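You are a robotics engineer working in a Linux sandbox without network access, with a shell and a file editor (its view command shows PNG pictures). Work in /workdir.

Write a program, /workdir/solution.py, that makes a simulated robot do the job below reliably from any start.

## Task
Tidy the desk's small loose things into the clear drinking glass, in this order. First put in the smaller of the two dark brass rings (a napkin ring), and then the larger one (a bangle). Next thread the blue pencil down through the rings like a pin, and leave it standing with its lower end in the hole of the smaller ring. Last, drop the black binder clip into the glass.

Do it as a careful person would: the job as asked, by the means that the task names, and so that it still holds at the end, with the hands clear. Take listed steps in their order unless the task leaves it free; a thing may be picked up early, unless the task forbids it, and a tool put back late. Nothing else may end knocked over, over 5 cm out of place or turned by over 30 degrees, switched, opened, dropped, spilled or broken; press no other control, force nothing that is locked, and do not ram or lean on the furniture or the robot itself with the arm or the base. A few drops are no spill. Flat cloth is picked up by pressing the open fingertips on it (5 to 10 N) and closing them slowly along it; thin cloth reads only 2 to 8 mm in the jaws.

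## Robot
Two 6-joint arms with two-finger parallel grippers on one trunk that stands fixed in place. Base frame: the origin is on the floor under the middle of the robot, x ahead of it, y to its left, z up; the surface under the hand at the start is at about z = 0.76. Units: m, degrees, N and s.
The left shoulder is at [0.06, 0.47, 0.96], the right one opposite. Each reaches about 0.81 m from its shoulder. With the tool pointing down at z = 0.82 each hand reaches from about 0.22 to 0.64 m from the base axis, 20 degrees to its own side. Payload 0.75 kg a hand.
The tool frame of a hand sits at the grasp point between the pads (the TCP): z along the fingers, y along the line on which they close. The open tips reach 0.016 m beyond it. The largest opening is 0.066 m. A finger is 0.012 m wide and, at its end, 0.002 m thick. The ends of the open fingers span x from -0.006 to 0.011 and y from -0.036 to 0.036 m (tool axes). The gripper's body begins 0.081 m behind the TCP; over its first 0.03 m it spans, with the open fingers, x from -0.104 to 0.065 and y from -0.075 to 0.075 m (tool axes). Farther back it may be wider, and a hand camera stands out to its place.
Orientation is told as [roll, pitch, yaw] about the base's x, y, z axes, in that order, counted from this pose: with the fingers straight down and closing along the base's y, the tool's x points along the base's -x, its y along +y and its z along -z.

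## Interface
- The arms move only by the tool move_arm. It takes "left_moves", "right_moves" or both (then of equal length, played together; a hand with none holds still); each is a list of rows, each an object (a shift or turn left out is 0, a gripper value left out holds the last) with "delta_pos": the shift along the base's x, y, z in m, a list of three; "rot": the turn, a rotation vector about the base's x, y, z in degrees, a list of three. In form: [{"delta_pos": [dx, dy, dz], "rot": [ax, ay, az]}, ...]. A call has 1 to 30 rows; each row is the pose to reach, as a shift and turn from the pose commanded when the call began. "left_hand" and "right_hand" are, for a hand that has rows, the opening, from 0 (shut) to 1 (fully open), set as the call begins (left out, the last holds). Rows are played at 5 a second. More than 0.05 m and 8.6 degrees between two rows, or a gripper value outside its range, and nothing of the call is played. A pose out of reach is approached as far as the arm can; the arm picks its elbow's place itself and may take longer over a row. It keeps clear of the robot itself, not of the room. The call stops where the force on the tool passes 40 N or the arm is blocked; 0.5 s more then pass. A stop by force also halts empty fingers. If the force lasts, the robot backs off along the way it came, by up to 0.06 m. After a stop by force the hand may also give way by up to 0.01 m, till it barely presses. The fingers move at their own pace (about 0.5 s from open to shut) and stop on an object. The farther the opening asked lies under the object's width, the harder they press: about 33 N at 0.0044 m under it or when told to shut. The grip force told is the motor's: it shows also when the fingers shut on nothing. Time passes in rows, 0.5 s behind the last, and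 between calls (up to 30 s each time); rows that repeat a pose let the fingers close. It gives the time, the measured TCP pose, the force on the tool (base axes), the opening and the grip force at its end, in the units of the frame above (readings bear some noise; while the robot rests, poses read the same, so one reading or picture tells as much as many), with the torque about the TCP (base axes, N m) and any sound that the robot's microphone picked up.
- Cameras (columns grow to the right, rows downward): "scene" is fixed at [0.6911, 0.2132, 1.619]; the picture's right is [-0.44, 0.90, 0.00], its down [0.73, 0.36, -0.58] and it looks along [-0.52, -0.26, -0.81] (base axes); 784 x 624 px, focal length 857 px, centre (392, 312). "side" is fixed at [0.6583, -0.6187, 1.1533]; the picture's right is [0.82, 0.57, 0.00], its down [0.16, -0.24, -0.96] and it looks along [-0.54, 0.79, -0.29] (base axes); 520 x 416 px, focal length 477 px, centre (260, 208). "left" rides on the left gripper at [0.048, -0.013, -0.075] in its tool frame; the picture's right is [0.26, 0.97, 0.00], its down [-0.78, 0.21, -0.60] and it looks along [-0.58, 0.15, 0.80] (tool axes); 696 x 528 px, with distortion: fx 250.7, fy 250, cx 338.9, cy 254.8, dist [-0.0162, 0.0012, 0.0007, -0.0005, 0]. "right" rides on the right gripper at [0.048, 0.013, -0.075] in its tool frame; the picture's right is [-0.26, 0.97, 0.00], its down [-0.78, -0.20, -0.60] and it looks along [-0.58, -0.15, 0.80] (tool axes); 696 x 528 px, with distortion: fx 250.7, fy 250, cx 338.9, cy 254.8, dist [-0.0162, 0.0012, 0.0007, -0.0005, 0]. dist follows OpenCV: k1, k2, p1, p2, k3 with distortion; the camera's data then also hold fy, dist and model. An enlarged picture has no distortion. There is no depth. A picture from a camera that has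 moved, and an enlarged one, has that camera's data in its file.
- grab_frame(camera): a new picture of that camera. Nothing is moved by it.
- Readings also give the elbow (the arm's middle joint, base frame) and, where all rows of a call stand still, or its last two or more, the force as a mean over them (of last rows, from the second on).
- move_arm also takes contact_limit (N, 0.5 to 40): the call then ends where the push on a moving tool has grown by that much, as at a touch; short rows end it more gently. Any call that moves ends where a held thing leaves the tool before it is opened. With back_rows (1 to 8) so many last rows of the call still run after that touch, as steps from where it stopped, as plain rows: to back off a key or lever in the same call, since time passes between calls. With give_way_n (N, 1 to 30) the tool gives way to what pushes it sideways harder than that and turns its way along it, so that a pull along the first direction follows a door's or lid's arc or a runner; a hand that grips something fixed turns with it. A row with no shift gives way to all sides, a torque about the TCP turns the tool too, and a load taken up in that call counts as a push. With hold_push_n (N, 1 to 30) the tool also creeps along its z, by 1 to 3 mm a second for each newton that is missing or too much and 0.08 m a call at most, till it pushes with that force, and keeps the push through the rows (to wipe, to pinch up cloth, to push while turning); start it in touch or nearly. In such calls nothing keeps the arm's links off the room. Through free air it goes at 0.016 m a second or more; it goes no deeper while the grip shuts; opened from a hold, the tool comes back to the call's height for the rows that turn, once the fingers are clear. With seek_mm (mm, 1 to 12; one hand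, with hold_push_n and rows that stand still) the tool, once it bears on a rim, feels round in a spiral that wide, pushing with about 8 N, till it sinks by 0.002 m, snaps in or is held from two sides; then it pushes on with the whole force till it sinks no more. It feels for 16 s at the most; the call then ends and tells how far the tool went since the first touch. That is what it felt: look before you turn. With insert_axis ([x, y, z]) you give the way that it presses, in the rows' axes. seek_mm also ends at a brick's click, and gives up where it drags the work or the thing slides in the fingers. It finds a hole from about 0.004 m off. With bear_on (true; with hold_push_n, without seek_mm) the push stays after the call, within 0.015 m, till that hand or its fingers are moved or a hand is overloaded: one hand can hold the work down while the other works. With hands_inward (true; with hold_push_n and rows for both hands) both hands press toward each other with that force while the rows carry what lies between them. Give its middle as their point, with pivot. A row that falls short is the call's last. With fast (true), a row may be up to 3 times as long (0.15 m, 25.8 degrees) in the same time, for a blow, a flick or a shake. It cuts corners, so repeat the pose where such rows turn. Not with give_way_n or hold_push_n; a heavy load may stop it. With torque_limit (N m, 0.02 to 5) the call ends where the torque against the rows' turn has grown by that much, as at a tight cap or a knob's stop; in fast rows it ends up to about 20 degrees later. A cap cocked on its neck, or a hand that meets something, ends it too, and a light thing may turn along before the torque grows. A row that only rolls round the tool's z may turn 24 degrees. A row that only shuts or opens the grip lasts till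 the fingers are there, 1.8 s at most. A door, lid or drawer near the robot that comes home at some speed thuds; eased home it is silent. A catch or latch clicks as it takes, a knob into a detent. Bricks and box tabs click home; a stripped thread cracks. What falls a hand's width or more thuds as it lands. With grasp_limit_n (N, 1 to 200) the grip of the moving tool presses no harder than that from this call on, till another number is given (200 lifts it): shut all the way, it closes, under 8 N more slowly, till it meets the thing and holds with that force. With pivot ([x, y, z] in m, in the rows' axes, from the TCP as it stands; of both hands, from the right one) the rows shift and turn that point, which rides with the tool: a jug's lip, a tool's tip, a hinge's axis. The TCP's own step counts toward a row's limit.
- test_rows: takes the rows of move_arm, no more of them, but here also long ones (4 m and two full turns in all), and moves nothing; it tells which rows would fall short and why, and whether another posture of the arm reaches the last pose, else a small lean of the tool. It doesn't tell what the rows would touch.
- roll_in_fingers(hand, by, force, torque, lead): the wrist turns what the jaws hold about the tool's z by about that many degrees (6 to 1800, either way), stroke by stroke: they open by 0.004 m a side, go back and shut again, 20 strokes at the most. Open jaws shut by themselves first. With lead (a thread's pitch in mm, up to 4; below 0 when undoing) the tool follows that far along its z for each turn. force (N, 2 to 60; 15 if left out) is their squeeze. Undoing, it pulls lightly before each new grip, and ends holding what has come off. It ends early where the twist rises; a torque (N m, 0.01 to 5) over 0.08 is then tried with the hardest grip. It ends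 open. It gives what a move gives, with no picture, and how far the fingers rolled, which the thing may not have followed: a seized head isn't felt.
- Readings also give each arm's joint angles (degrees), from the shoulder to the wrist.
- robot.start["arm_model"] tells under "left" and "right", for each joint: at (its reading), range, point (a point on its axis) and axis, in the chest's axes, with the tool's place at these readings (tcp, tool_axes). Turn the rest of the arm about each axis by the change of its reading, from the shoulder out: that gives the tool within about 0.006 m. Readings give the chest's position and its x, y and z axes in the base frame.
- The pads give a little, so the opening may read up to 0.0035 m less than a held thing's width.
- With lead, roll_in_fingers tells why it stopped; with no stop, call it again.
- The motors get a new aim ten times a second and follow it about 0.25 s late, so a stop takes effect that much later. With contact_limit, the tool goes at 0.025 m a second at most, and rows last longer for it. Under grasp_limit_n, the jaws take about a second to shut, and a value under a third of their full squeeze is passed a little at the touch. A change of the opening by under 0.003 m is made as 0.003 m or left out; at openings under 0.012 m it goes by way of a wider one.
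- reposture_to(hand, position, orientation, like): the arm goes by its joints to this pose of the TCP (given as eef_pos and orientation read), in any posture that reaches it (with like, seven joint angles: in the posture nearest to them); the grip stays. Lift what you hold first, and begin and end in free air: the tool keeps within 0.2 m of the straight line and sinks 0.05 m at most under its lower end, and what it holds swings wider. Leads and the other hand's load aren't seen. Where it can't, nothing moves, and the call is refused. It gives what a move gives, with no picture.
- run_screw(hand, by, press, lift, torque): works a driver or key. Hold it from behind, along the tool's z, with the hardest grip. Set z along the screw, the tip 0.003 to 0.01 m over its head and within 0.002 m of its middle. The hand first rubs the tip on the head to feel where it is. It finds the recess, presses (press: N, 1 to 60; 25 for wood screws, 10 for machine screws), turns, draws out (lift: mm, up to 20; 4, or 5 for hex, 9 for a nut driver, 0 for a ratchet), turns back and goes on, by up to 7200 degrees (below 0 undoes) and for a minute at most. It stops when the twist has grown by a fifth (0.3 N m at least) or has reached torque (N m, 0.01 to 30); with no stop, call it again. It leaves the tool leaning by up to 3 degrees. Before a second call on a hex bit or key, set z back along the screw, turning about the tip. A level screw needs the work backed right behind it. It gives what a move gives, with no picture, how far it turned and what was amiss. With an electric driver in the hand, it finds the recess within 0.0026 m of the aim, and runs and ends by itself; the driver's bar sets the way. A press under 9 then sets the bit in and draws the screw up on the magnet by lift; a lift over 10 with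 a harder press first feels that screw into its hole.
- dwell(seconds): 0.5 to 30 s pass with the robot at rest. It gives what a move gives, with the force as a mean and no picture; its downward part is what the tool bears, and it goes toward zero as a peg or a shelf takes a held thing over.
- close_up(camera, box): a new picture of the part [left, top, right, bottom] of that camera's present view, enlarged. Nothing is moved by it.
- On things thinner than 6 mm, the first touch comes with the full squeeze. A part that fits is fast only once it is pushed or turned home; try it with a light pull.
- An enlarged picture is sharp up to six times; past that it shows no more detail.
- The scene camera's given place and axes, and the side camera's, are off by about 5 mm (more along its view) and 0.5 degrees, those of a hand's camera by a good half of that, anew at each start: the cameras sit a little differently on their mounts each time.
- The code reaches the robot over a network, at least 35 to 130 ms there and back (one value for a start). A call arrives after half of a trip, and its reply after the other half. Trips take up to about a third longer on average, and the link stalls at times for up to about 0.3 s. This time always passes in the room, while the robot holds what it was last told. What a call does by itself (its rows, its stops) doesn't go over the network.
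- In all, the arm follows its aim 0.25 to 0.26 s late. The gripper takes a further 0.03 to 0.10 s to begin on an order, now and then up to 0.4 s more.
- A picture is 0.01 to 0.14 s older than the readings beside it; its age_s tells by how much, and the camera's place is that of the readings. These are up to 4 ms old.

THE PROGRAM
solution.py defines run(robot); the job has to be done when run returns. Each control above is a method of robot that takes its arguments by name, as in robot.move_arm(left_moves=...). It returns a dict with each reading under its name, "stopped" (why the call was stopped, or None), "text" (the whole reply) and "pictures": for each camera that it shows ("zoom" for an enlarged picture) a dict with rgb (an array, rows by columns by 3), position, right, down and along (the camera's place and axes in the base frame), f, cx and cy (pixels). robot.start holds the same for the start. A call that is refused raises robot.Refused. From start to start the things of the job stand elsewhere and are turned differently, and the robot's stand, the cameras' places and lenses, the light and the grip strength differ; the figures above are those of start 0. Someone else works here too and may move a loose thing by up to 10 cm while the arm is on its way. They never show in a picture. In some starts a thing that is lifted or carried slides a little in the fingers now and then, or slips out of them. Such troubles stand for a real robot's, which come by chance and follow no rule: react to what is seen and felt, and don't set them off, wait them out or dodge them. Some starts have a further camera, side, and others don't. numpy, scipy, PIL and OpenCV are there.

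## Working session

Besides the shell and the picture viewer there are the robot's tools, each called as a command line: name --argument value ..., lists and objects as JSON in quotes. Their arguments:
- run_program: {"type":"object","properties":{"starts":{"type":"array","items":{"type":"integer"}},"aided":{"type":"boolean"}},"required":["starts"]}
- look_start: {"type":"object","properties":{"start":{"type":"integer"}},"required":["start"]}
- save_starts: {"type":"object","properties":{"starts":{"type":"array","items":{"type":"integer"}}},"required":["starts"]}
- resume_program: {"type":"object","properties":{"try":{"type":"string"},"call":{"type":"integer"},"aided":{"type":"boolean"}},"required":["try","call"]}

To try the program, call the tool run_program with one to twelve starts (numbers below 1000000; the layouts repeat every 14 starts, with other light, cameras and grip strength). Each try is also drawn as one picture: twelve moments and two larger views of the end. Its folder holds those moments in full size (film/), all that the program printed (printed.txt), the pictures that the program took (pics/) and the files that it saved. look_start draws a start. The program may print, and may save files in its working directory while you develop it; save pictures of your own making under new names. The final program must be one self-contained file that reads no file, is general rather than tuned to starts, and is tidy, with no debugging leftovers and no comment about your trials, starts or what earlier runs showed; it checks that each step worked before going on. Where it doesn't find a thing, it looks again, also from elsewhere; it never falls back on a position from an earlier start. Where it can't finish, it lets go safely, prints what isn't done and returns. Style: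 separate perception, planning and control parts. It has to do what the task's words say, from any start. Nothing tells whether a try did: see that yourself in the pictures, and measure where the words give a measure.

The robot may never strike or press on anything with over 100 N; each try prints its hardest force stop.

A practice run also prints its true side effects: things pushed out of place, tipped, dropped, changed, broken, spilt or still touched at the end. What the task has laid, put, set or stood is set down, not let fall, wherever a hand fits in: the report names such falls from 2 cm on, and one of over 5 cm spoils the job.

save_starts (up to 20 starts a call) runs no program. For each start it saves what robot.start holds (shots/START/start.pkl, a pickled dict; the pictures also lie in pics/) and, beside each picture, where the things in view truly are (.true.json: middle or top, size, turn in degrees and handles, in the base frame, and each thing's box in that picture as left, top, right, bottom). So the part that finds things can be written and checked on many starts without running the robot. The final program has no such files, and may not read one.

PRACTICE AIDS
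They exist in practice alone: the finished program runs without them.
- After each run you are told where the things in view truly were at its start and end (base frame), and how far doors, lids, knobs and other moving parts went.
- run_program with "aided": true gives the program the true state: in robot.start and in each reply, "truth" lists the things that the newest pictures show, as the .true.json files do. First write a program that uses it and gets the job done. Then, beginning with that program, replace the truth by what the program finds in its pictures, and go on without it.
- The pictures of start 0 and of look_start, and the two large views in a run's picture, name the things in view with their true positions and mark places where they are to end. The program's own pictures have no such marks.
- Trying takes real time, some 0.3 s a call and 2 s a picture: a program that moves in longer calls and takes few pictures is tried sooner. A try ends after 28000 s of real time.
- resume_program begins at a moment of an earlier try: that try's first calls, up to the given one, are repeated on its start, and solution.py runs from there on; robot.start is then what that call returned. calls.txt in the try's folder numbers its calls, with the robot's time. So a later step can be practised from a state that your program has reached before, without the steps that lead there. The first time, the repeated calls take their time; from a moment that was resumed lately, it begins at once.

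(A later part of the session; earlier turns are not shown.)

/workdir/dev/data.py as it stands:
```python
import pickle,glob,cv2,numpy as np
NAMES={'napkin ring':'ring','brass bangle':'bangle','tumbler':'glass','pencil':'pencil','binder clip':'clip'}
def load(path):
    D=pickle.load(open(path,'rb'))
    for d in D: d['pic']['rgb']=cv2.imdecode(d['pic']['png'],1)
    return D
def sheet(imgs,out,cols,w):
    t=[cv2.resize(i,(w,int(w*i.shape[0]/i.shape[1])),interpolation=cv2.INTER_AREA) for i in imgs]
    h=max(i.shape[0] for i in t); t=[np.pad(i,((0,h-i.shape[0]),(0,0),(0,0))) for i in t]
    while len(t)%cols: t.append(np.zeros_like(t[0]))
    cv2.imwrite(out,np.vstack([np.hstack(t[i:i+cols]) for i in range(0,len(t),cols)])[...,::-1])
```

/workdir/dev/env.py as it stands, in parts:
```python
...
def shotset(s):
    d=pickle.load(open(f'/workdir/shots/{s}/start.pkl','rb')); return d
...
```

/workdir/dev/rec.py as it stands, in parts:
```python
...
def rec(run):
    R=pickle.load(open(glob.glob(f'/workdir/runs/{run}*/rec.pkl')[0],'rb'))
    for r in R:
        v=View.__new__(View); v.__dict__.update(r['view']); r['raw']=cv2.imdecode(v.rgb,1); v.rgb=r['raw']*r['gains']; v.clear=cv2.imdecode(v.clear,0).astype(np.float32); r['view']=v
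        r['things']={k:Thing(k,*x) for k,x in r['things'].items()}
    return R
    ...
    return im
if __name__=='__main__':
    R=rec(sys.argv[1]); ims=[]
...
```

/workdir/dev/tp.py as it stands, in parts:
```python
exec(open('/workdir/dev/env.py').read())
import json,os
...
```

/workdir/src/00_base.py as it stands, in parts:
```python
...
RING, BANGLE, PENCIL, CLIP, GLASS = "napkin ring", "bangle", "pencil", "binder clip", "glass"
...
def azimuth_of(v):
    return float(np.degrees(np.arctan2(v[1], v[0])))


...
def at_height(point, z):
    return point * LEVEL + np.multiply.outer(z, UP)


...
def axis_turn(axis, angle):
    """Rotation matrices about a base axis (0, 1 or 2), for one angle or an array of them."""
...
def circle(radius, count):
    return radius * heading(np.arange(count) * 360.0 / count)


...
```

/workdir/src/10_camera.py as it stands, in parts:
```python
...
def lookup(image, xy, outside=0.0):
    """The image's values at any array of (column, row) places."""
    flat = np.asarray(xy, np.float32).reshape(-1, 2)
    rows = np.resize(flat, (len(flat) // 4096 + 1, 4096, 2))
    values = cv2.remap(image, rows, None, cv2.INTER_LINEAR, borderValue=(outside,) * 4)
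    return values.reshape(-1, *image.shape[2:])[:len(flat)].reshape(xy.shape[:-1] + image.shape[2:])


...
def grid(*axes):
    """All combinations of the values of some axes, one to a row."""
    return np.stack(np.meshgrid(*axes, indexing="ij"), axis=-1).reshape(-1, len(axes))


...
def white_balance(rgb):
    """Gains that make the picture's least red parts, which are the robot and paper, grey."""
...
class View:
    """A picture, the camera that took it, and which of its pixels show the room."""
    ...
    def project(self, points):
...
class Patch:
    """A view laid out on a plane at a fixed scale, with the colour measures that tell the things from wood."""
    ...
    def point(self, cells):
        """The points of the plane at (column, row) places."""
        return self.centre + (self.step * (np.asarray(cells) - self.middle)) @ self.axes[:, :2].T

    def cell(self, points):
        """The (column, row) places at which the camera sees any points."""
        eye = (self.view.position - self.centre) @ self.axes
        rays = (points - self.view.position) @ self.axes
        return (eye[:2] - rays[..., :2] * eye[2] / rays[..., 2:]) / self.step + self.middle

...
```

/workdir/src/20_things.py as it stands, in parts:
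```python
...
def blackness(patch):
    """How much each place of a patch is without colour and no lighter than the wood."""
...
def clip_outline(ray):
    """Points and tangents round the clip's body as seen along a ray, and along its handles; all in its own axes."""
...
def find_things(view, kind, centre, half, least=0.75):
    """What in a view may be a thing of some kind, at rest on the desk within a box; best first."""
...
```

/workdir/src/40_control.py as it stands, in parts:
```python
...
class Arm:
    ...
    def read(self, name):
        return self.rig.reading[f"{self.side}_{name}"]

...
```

View /workdir/v/a.png

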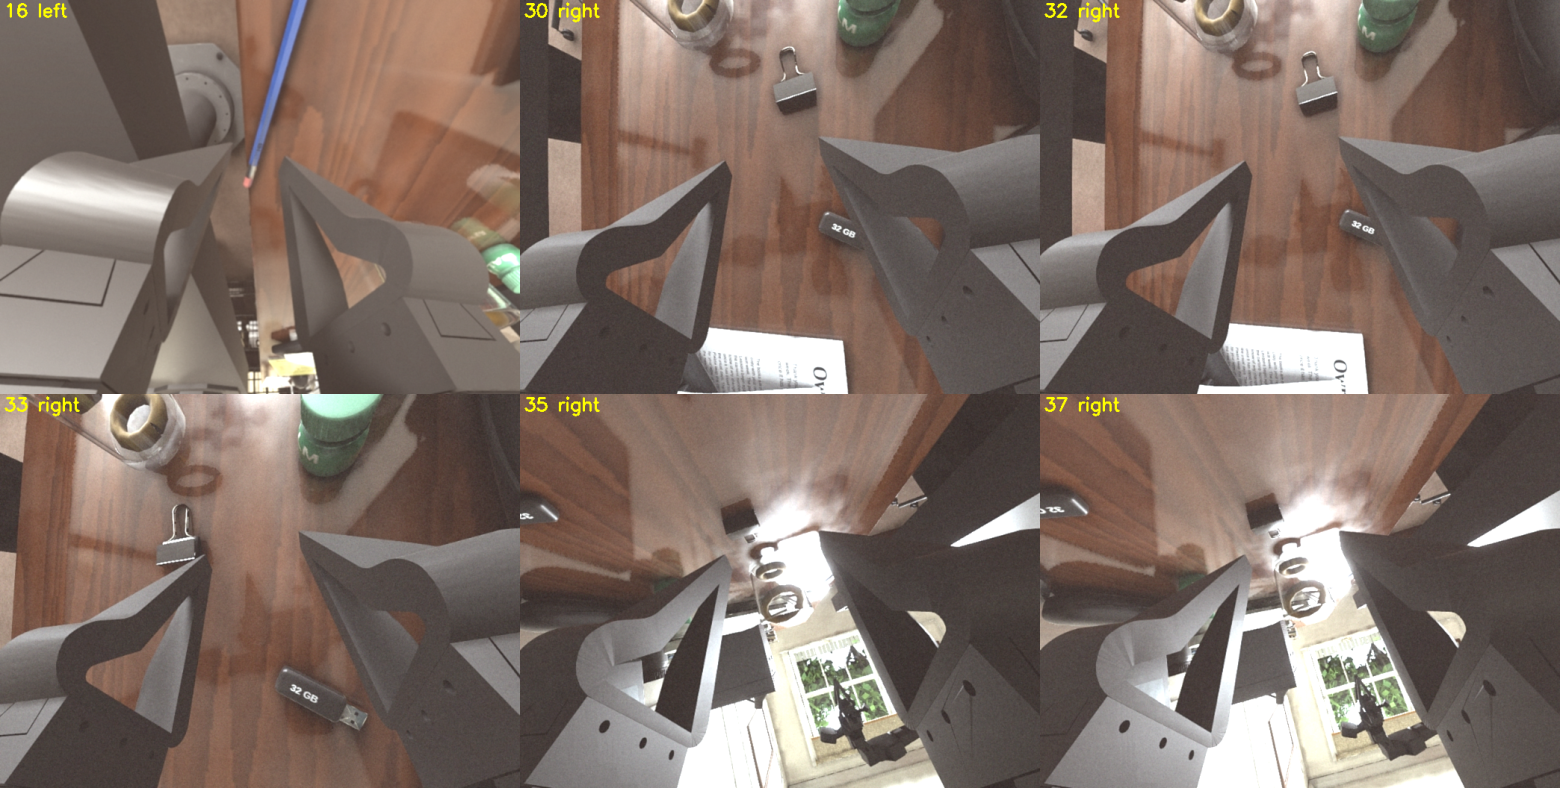

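```bash
cd /workdir && cat dev/env.py | head -40; grep -v -e check_hold -e ' trim ' -e 'rise' -e 'travel' runs/021_start4/log.txt | cut -c1-175 | sed -n '48,150p'
```

```text
import sys,glob,time; sys.path.insert(0,'/workdir/dev')
from data import *
for _f in sorted(glob.glob('/workdir/src/[0-4]*.py')): exec(compile(open(_f).read(),_f,'exec'))
np.set_printoptions(precision=4,suppress=True,linewidth=200)
def shotset(s):
    d=pickle.load(open(f'/workdir/shots/{s}/start.pkl','rb')); return d
def axes_of(d,side): return Rotation.from_euler('xyz',d[side+'_orientation'],degrees=True).as_matrix()@TOOL_DOWN
KIND={'napkin ring':RING,'brass bangle':BANGLE,'tumbler':GLASS,'pencil':PENCIL,'binder clip':CLIP}
def true_thing(t):
    k=KIND[t['name']]; c=np.array(t['centre'])
    if k==PENCIL: w=heading(t['yaw']); return Thing(k,c+w*0.086,w)
    if k==CLIP: w=heading(t['yaw']+90); return Thing(k,at_height(c-w*0.0155,REST_Z[k]),w)
    return Thing(k,at_height(c,REST_Z[k]))
def views_of(path):
    """calibrated views of a collection run"""
    D=load(path); gains={d['cam']:white_balance(d['pic']['rgb']) for d in D if d['tag']=='start'}
    mount={}
    for side in('left','right'):
        mount[side]=fit_mount([Shot(side,View(d['pic'],gains[side]),d['tcp'],d['axes'],d['gap']) for d in D if d['cam']==side and d['tag'] in('start','near','far')])
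    for d in D:
        v=View(d['pic'],gains[d['cam']])
        if d['cam'] in mount: v=v.moved(d['axes']@mount[d['cam']]); hide_fingers(v,d['tcp'],d['axes'],d['gap'])
        d['view']=v; d['true']={KIND[t['name']]:true_thing(t) for t in d['truth'] or [] if t['name'] in KIND}
    return D
class FakeRobot:
    def __init__(s,start): s.start=start
def offline(s):
    """rig, eyes and room from a collection run"""
    D=load(f'/workdir/runs/012_start{s}/data.pkl'); st=shotset(s%20)
    st['pictures']={d['cam']:d['pic'] for d in D if d['tag']=='start'}
    rig=Rig(FakeRobot(st)); eyes=Eyes(rig)
    shots=[Shot(d['cam'],View(d['pic'],eyes.gains[d['cam']]),d['pic']['position'] if d['tcp'] is None else d['tcp'],d['axes'],d['gap']) for d in D if d['tag'] in('start','near','far')]
    eyes.first=shots[:4]
    things=eyes.calibrate(shots); room=Room([eyes.corrected(x) for x in shots],things)
    T={}
    for d in D[:10]:
        for t in d['truth'] or []: T[t['name']+(str(t['centre']) if t['name']=='lid' else '')]=t
    return rig,eyes,room,T
 116.7 fit_tilted_ring [<bangle [0.3272 0.1015 0.8501] [0. 0. 1.] s0.00> arr(15,) arr(11,)] -> <bangle [0.326  0.1027 0.8357] [-0.15 -0.58  0.8 ] s0.62> 
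 116.7   pic 14 scene
 116.7 pick [pencil] -> Pick(left G(pencil p30 r0 b0.14) yaw 174 c3.6 relay None) 
 126.6   pic 15 left
 126.6 thing [left pencil] -> <pencil [0.2123 0.1781 0.764 ] [-1.    0.08  0.  ] s0.73> 
 128.2   TRUE pencil [0.366, 0.19, 0.764] 173.0 0
 128.2   pic 16 left
 128.2 thing [left pencil] -> <pencil [0.2329 0.1861 0.764 ] [-1.    0.07  0.  ] s0.68> 
 129.4   TRUE pencil [0.407, 0.205, 0.764] 173.0 0
 129.4   pic 17 left
 129.4 thing [left pencil] -> None 
 130.6 grip [0.0280] -> None | [0.4018 0.1745 0.821 ] gap 0.0281 F [-20.  12.   3.]
 140.9   pic 18 scene
 140.9 pick [pencil] -> Pick(left G(pencil p0 r180 b0.12) yaw -7 c0.7 relay None) 
 144.9   pic 19 left
 144.9 thing [left pencil] -> <pencil [0.3284 0.2112 0.764 ] [-1.    0.08  0.  ] s0.69> 
 146.3   pic 20 left
 146.3 thing [left pencil] -> <pencil [0.3265 0.2124 0.764 ] [-1.    0.08  0.  ] s0.48> 
 152.0 touch_down [left [0.4486 0.2026 0.776 ] yaw 355 p 0] -> None | [0.4507 0.2016 0.78  ] gap 0.0271 F [ 6. -3. 16.]
 153.3 grip [0.0000] -> None | [0.4501 0.1986 0.78  ] gap 0.0063 F [-3.  1. 13.]
 154.5 release [left G(pencil p0 r180 b0.12)] -> Pose([0.3332 0.1119 0.8945] yaw 240 p 90 c0.6) 
 164.0 viewpoint [right arr(32, 3) [25 40 55]] -> Pose([0.3902 0.01   0.9435] yaw 120 p 53 c1.9) 
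 169.9   TRUE pencil [0.296, 0.096, 0.945] 146.0 90
 169.9   pic 21 right
 169.9 glass [right] -> [view 0.0019] 
 169.9   pic 22 scene
 169.9 fixed_views [] -> [] 
 169.9 fit_upright_pencil [<pencil [0.3249 0.1018 0.8868] [-0.    0.01 -1.  ] s0.00> 0.0080] -> <pencil [0.2971 0.0938 0.8875] [-0.05 -0.03 -1.  ] s1.00> 
 171.6 steer [left <pencil [ 0.1218 -0.0197  0.0332] [ 1.   -0.02  0.06] s1.00> [0.3261 0.1049 0.868 ] [-0.0188 -0.01   -0.9998]] -> None | [0.3543 0.1193 0.9915] gap 0.0061 F
 171.6   TRUE pencil [0.321, 0.105, 0.927] 124.0 88
 171.6   pic 23 right
 171.6 glass [right] -> [view 0.0013] 
 171.6   pic 24 scene
 171.6 fixed_views [] -> [] 
 171.6 fit_upright_pencil [<pencil [0.3241 0.1044 0.8682] [-0.02 -0.01 -1.  ] s1.00> 0.0080] -> <pencil [0.3207 0.1026 0.8684] [-0.04 -0.02 -1.  ] s1.00> 
 173.3 steer [left <pencil [ 0.1215 -0.0217  0.0365] [ 1.   -0.03  0.08] s1.00> [0.3252 0.1031 0.8234] [-0.0188 -0.01   -0.9998]] -> None | [0.3564 0.1187 0.9481] gap 0.0061 F
 173.3   TRUE pencil [0.322, 0.106, 0.884] 113.0 87
 173.3   pic 25 right
 173.3 glass [right] -> [view 0.0013] 
 173.3   pic 26 scene
 173.3 fixed_views [] -> [] 
 173.3 fit_upright_pencil [<pencil [0.3243 0.1037 0.8244] [-0.02 -0.01 -1.  ] s1.00> 0.0080] -> <pencil [0.3217 0.1023 0.8245] [-0.03 -0.02 -1.  ] s1.00> 
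 175.0 steer [left <pencil [ 0.1212 -0.0233  0.039 ] [ 1.   -0.03  0.09] s1.00> [0.3257 0.1021 0.7954] [-0.0188 -0.01   -0.9998]] -> None | [0.3616 0.1163 0.9286] gap 0.0057 F
 175.0   TRUE pencil [0.327, 0.104, 0.867] 109.0 89
 175.0   pic 27 right
 175.0 glass [right] -> [view 0.0002] 
 175.0   pic 28 scene
 175.0 fixed_views [] -> [] 
 175.0 fit_upright_pencil [<pencil [0.3298 0.0984 0.8044] [-0.01 -0.03 -1.  ] s1.00> 0.0080] -> <pencil [0.3298 0.0984 0.8044] [-0.01 -0.03 -1.  ] s0.00> 
 176.6 steer [left <pencil [ 0.1212 -0.0233  0.039 ] [ 1.   -0.03  0.09] s0.00> [0.3254 0.1017 0.7755] [-0.0188 -0.01   -0.9998]] -> None | [0.3599 0.1172 0.9061] gap 0.0061 F
 176.6   TRUE napkin ring [0.327, 0.101, 0.778] -86.0 0
 176.6   TRUE pencil [0.326, 0.104, 0.858] 89.0 87
 176.6   pic 29 right
 176.6 glass [right] -> [view 0.0003] 
 176.6   pic 30 scene
 176.6 fixed_views [] -> [view] 
 176.6 fit_upright_pencil [<pencil [0.3281 0.0994 0.7819] [-0.01 -0.03 -1.  ] s0.00> 0.0080] -> <pencil [0.3187 0.1093 0.7826] [-0.07  0.02 -1.  ] s1.00> 
 178.2 steer [left <pencil [ 0.1202 -0.0364  0.0353] [ 0.99 -0.12  0.08] s1.00> [0.3187 0.1093 0.7826] [-0.037  -0.1437 -0.9889]] -> None | [0.3561 0.1365 0.9023] gap 0.0056 F
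 179.4 grip [0.0280] -> None | [0.3506 0.139  0.8916] gap 0.0276 F [ 4. -2.  4.]
 189.5   TRUE napkin ring [0.328, 0.102, 0.778] -87.0 0
 189.5   TRUE tumbler [0.33, 0.1, 0.806] -91.0 0
 189.5   TRUE brass bangle [0.33, 0.1, 0.834] 41.0 28
 189.5   TRUE pencil [0.311, 0.078, 0.847] 55.0 66
 189.5   pic 31 right
 189.5 glass [right] -> [view 0.0198] 
 189.5   pic 32 scene
 189.5 fixed_views [] -> [view] 
 189.5 fit_upright_pencil [<pencil [0.3123 0.1136 0.7695] [-0.05 -0.12 -0.99] s1.00> 0.0080] -> <pencil [0.3132 0.1169 0.7681] [-0.16 -0.05 -0.99] s1.00> 
 195.9   pic 33 scene
 195.9 pick [binder clip] -> Pick(right G(binder p38 r180 b0.001) yaw -269 c9.1 relay None) 
 204.8   pic 34 right
 204.8 thing [right binder clip] -> None 
 206.5 grip [0.0500] -> None | [ 0.4612 -0.0654  0.8484] gap 0.0499 F [-9. -8.  3.]
 212.6   pic 35 scene
 212.6 pick [binder clip] -> Pick(right G(binder p38 r180 b0.001) yaw -269 c9.1 relay None) 
 221.3   pic 36 right
 221.3 thing [right binder clip] -> <binder [0.473  0.0143 0.766 ] [-0.01 -1.    0.  ] s0.49> 
 222.8   pic 37 right
 222.8 thing [right binder clip] -> None 
 224.6 grip [0.0500] -> None | [ 0.4733 -0.0206  0.8168] gap 0.0499 F [-12. -10.   5.]
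 231.1   pic 38 scene
 231.1 pick [binder clip] -> Pick(right G(binder p-38 r0 b0.001) yaw -91 c9.1 relay None) 
 240.0   pic 39 right
 240.0 thing [right binder clip] -> <binder [0.4723 0.01   0.766 ] [-0.03 -1.    0.  ] s0.57> 
 241.5   pic 40 right
 241.5 thing [right binder clip] -> <binder [0.4709 0.0108 0.766 ] [ 0.02 -1.    0.  ] s0.56> 
 247.4 touch_down [right [0.471  0.0019 0.7746] yaw 271 p -38] -> None | [0.4712 0.001  0.7776] gap 0.0503 F [-13. -12.   9.]
 248.6 grip [0.0000] -> None | [0.4714 0.0025 0.7777] gap 0.0310 F [-8. -7.  8.]
 249.8 release [right G(binder p-38 r0 b0.001)] -> Pose([0.3127 0.0863 0.8745] yaw 40 p 40 c7.8) 
 257.6   TRUE binder clip [0.293, 0.07, 0.965] -52.0 73
 257.6   pic 41 right
 257.6 glass [right <binder [0.2862 0.0677 0.9476] [0.16 0.13 0.98] s0.00>] -> [view 0.0049] 
 258.8   TRUE binder clip [0.303, 0.084, 0.94] -51.0 73
 258.8   pic 42 right
 258.8 glass [right <binder [0.2967 0.0809 0.9217] [0.16 0.14 0.98] s0.00>] -> [view 0.0018] 
 268.7 grip [0.0390] -> None | [0.3126 0.0898 0.8748] gap 0.0390 F [ 0. -2.  4.]
 270.9   TRUE napkin ring [0.331, 0.106, 0.778] -88.0 0
 270.9   TRUE brass bangle [0.33, 0.1, 0.834] 41.0 27
 270.9   TRUE pencil [0.311, 0.077, 0.849] 58.0 86
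 270.9   TRUE binder clip [0.328, 0.101, 0.804] -49.0 130
 270.9   pic 43 right
 270.9 glass [right] -> [view 0.0013] 
 276.5   pic 44 scene
```

```bash
cd /workdir && python dev/rec.py 021_start4 17 20 21 22 27 28 29 31 32
```

```text
(no output)
```

View /workdir/v/a.png

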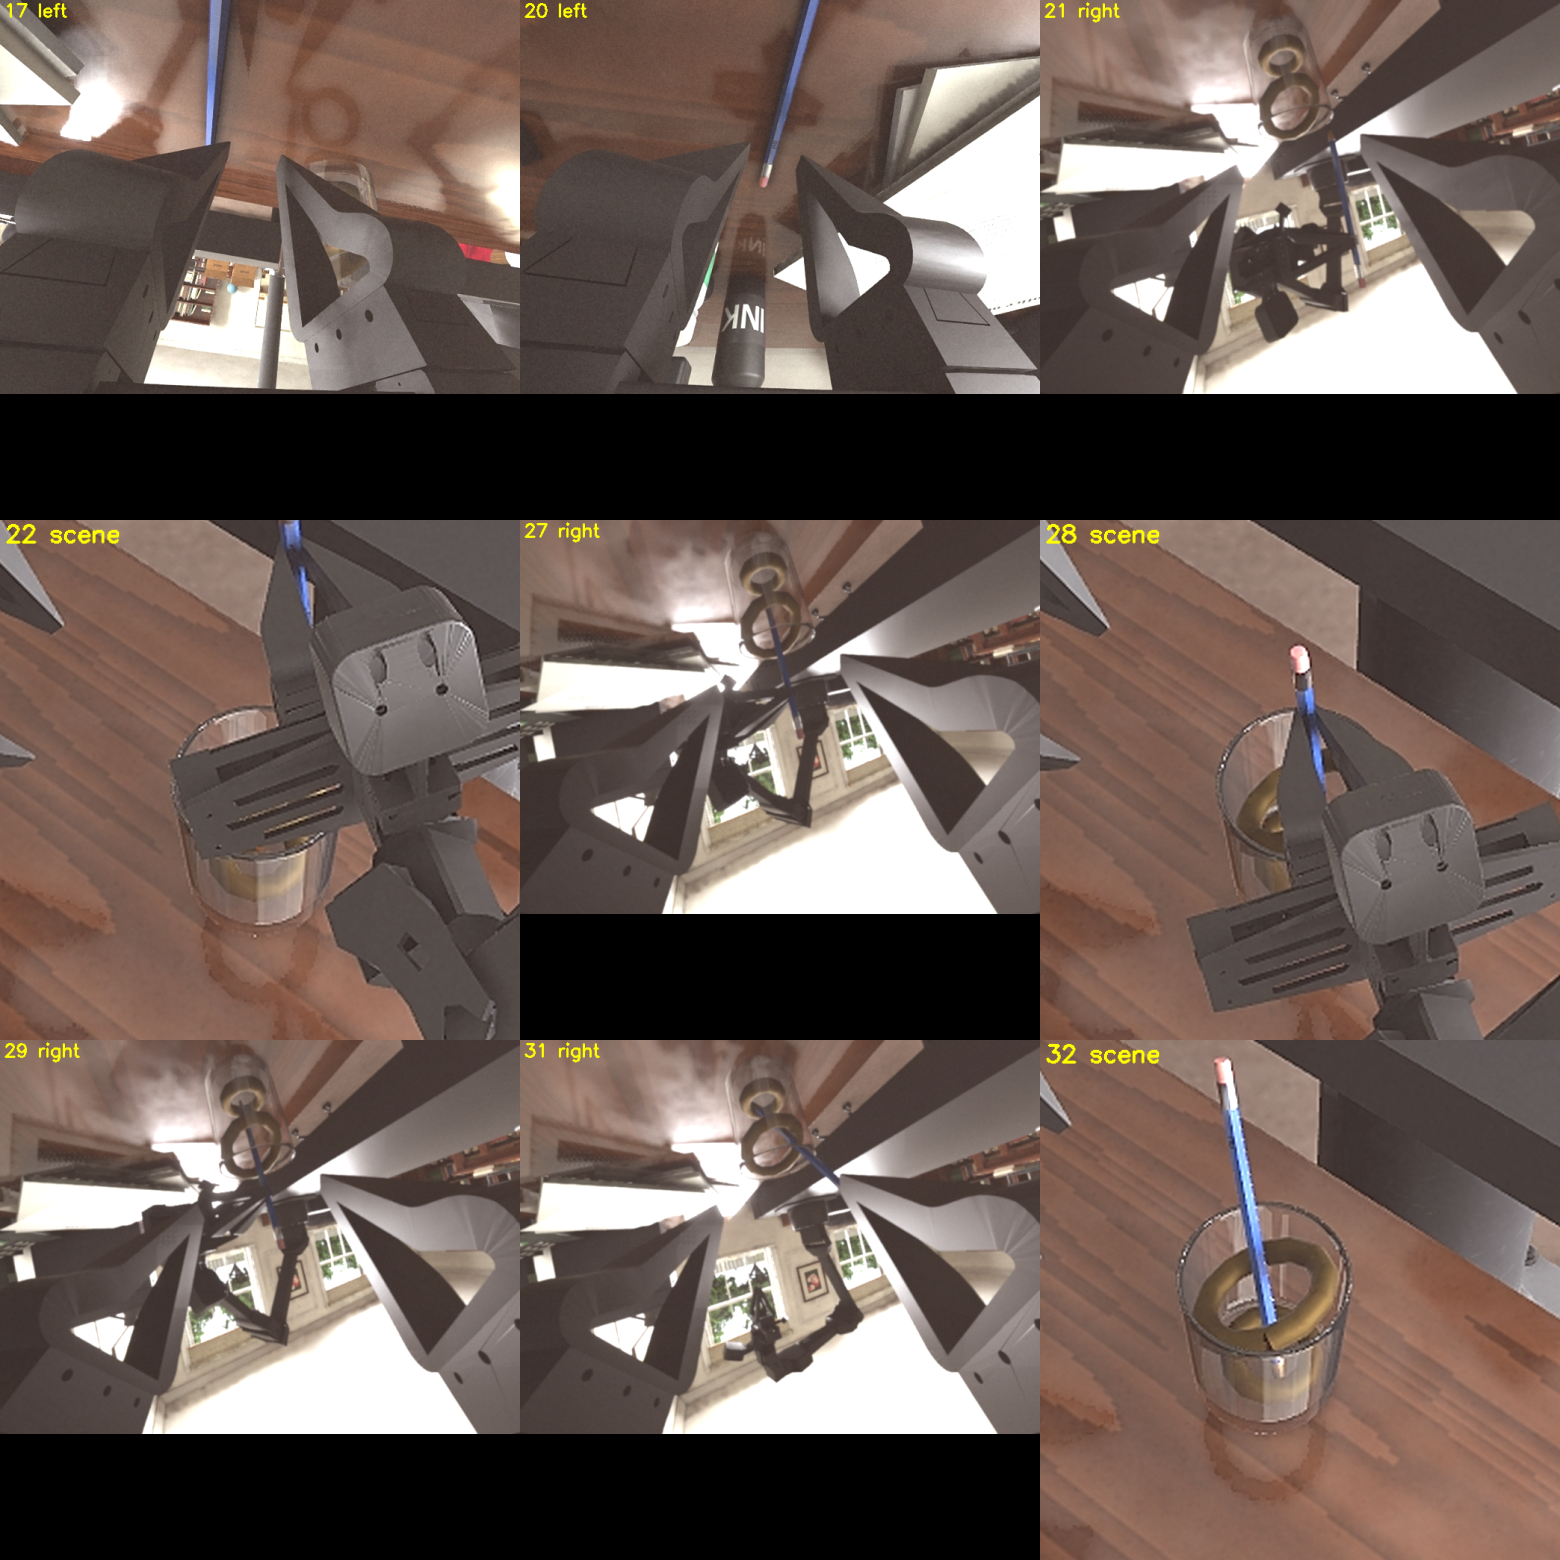

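```bash
cd /workdir && cat > dev/t9.py <<'E'
exec(open('/workdir/dev/rec.py').read().split("if __name__")[0])
ims=[]
for run,idx in (('021_start0',(30,33,35)),('021_start4',(34,37,39,40)),('020_start1',(30,))):
    R=rec(run)
    for i in idx:
        r=R[i]; v=r['view']; k=r['things'][CLIP]
        if r['cam']=='scene': continue
        f=find_things(v,CLIP,k.point,(0.08,0.08),0.5)
        print(run,i,[(t.point[:2].round(3).tolist(),round(azimuth_of(t.way)),round(t.score,2)) for t in f[:3]],k.point,round(azimuth_of(k.way)))
        c=f[0].point if f else k.point
        p=Patch(v,c,0.06,0.0004); rgb=np.clip(lookup(v.rgb,v.project(p.point(np.stack(np.meshgrid(np.arange(301),np.arange(301)),-1))))*1.4,0,255).astype(np.uint8)
        t=f[0]; fr=axis_turn(2,azimuth_of(t.way)); body,_,wire,_=(x@fr.T for x in clip_outline((t.point-v.position)@fr))
        for q in p.cell(t.point+np.vstack([body,wire])): cv2.circle(rgb,tuple(q.round().astype(int).tolist()),1,(0,255,0),-1)
        g=lambda x:np.repeat(np.clip(x*255,0,255).astype(np.uint8)[...,None],3,2)
        ims+=[rgb,g(blackness(p)),g(p.redness+0.2)]
sheet(ims,'/workdir/v/a.png',6,260)
E
python dev/t9.py
```

```text
021_start0 30 [([0.496, -0.082], 99, 0.49), ([0.568, -0.032], 162, 0.23), ([0.496, -0.062], -164, 0.22)] [ 0.4868 -0.0815  0.766 ] 102
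021_start0 33 [([0.439, -0.101], 95, 0.56), ([0.422, -0.008], 146, 0.38), ([0.559, -0.044], 141, 0.23)] [ 0.4966 -0.0801  0.766 ] 102
021_start0 35 [([0.418, -0.112], 98, 0.29), ([0.403, -0.061], -74, 0.19), ([0.424, -0.047], 8, 0.19)] [ 0.4026 -0.1141  0.766 ] 92
021_start4 34 [([0.474, 0.016], -93, 0.48), ([0.473, -0.03], 90, 0.16), ([0.425, -0.037], 7, 0.13)] [0.4697 0.009  0.766 ] -89
021_start4 37 [([0.475, 0.016], -94, 0.45), ([0.479, -0.028], 104, 0.19), ([0.535, 0.053], -96, 0.17)] [0.473  0.0143 0.766 ] -91
021_start4 39 [([0.472, 0.01], -91, 0.58), ([0.541, 0.052], 110, 0.22), ([0.388, 0.065], 165, 0.08)] [0.473  0.0143 0.766 ] -91
021_start4 40 [([0.472, 0.01], -90, 0.56), ([0.541, 0.046], 88, 0.22), ([0.403, 0.072], -131, 0.09)] [0.4723 0.01   0.766 ] -92
```

View /workdir/v/a.png

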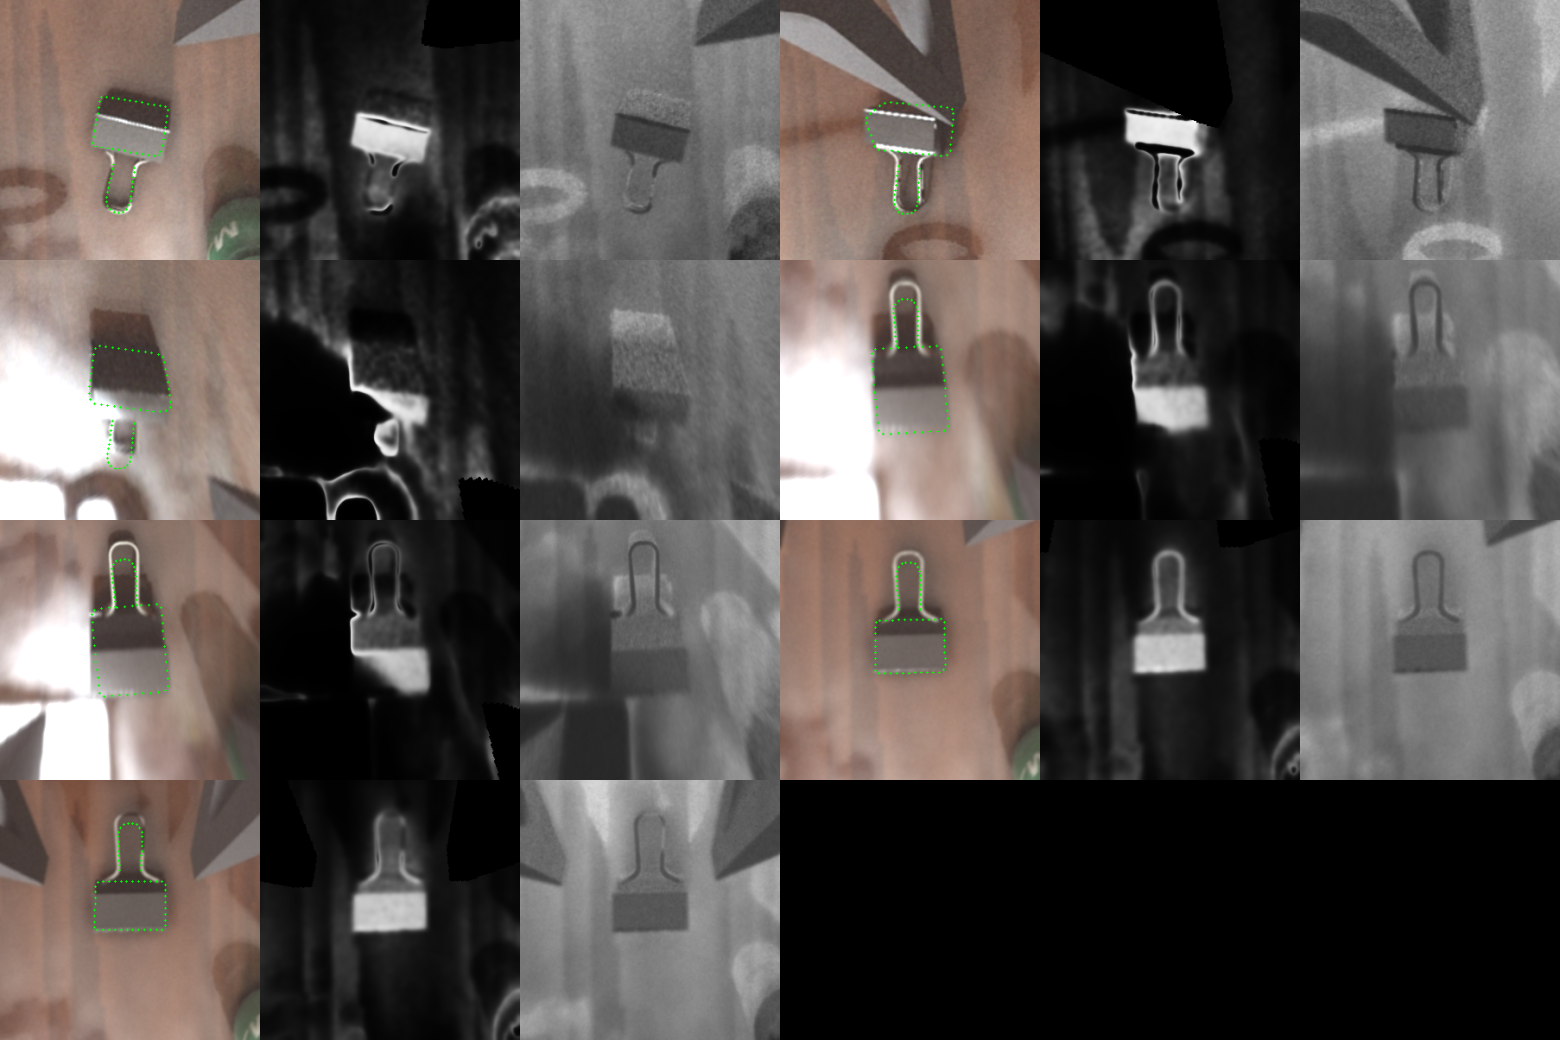

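```bash
cd /workdir && cat > dev/t10.py <<'E'
exec(open('/workdir/dev/env.py').read())
ims=[]
for s in range(20):
    st=shotset(s); pic=st['pictures']['scene']; v=View(pic,white_balance(pic['rgb']))
    P=at_height(grid(np.arange(0.15,0.35,0.001),np.arange(-0.3,0.3,0.002),[0]),0.76).reshape(200,300,3)
    im=np.clip(lookup(v.rgb,v.project(P))*1.3,0,255).astype(np.uint8); im[50,::6]=(0,255,0); im[70,::6]=(255,255,0)
    cv2.putText(im,str(s),(5,190),0,0.6,(255,255,0),2); ims.append(im)
sheet(ims,'/workdir/v/a.png',5,300)
E
python dev/t10.py
```

```text
(no output)
```

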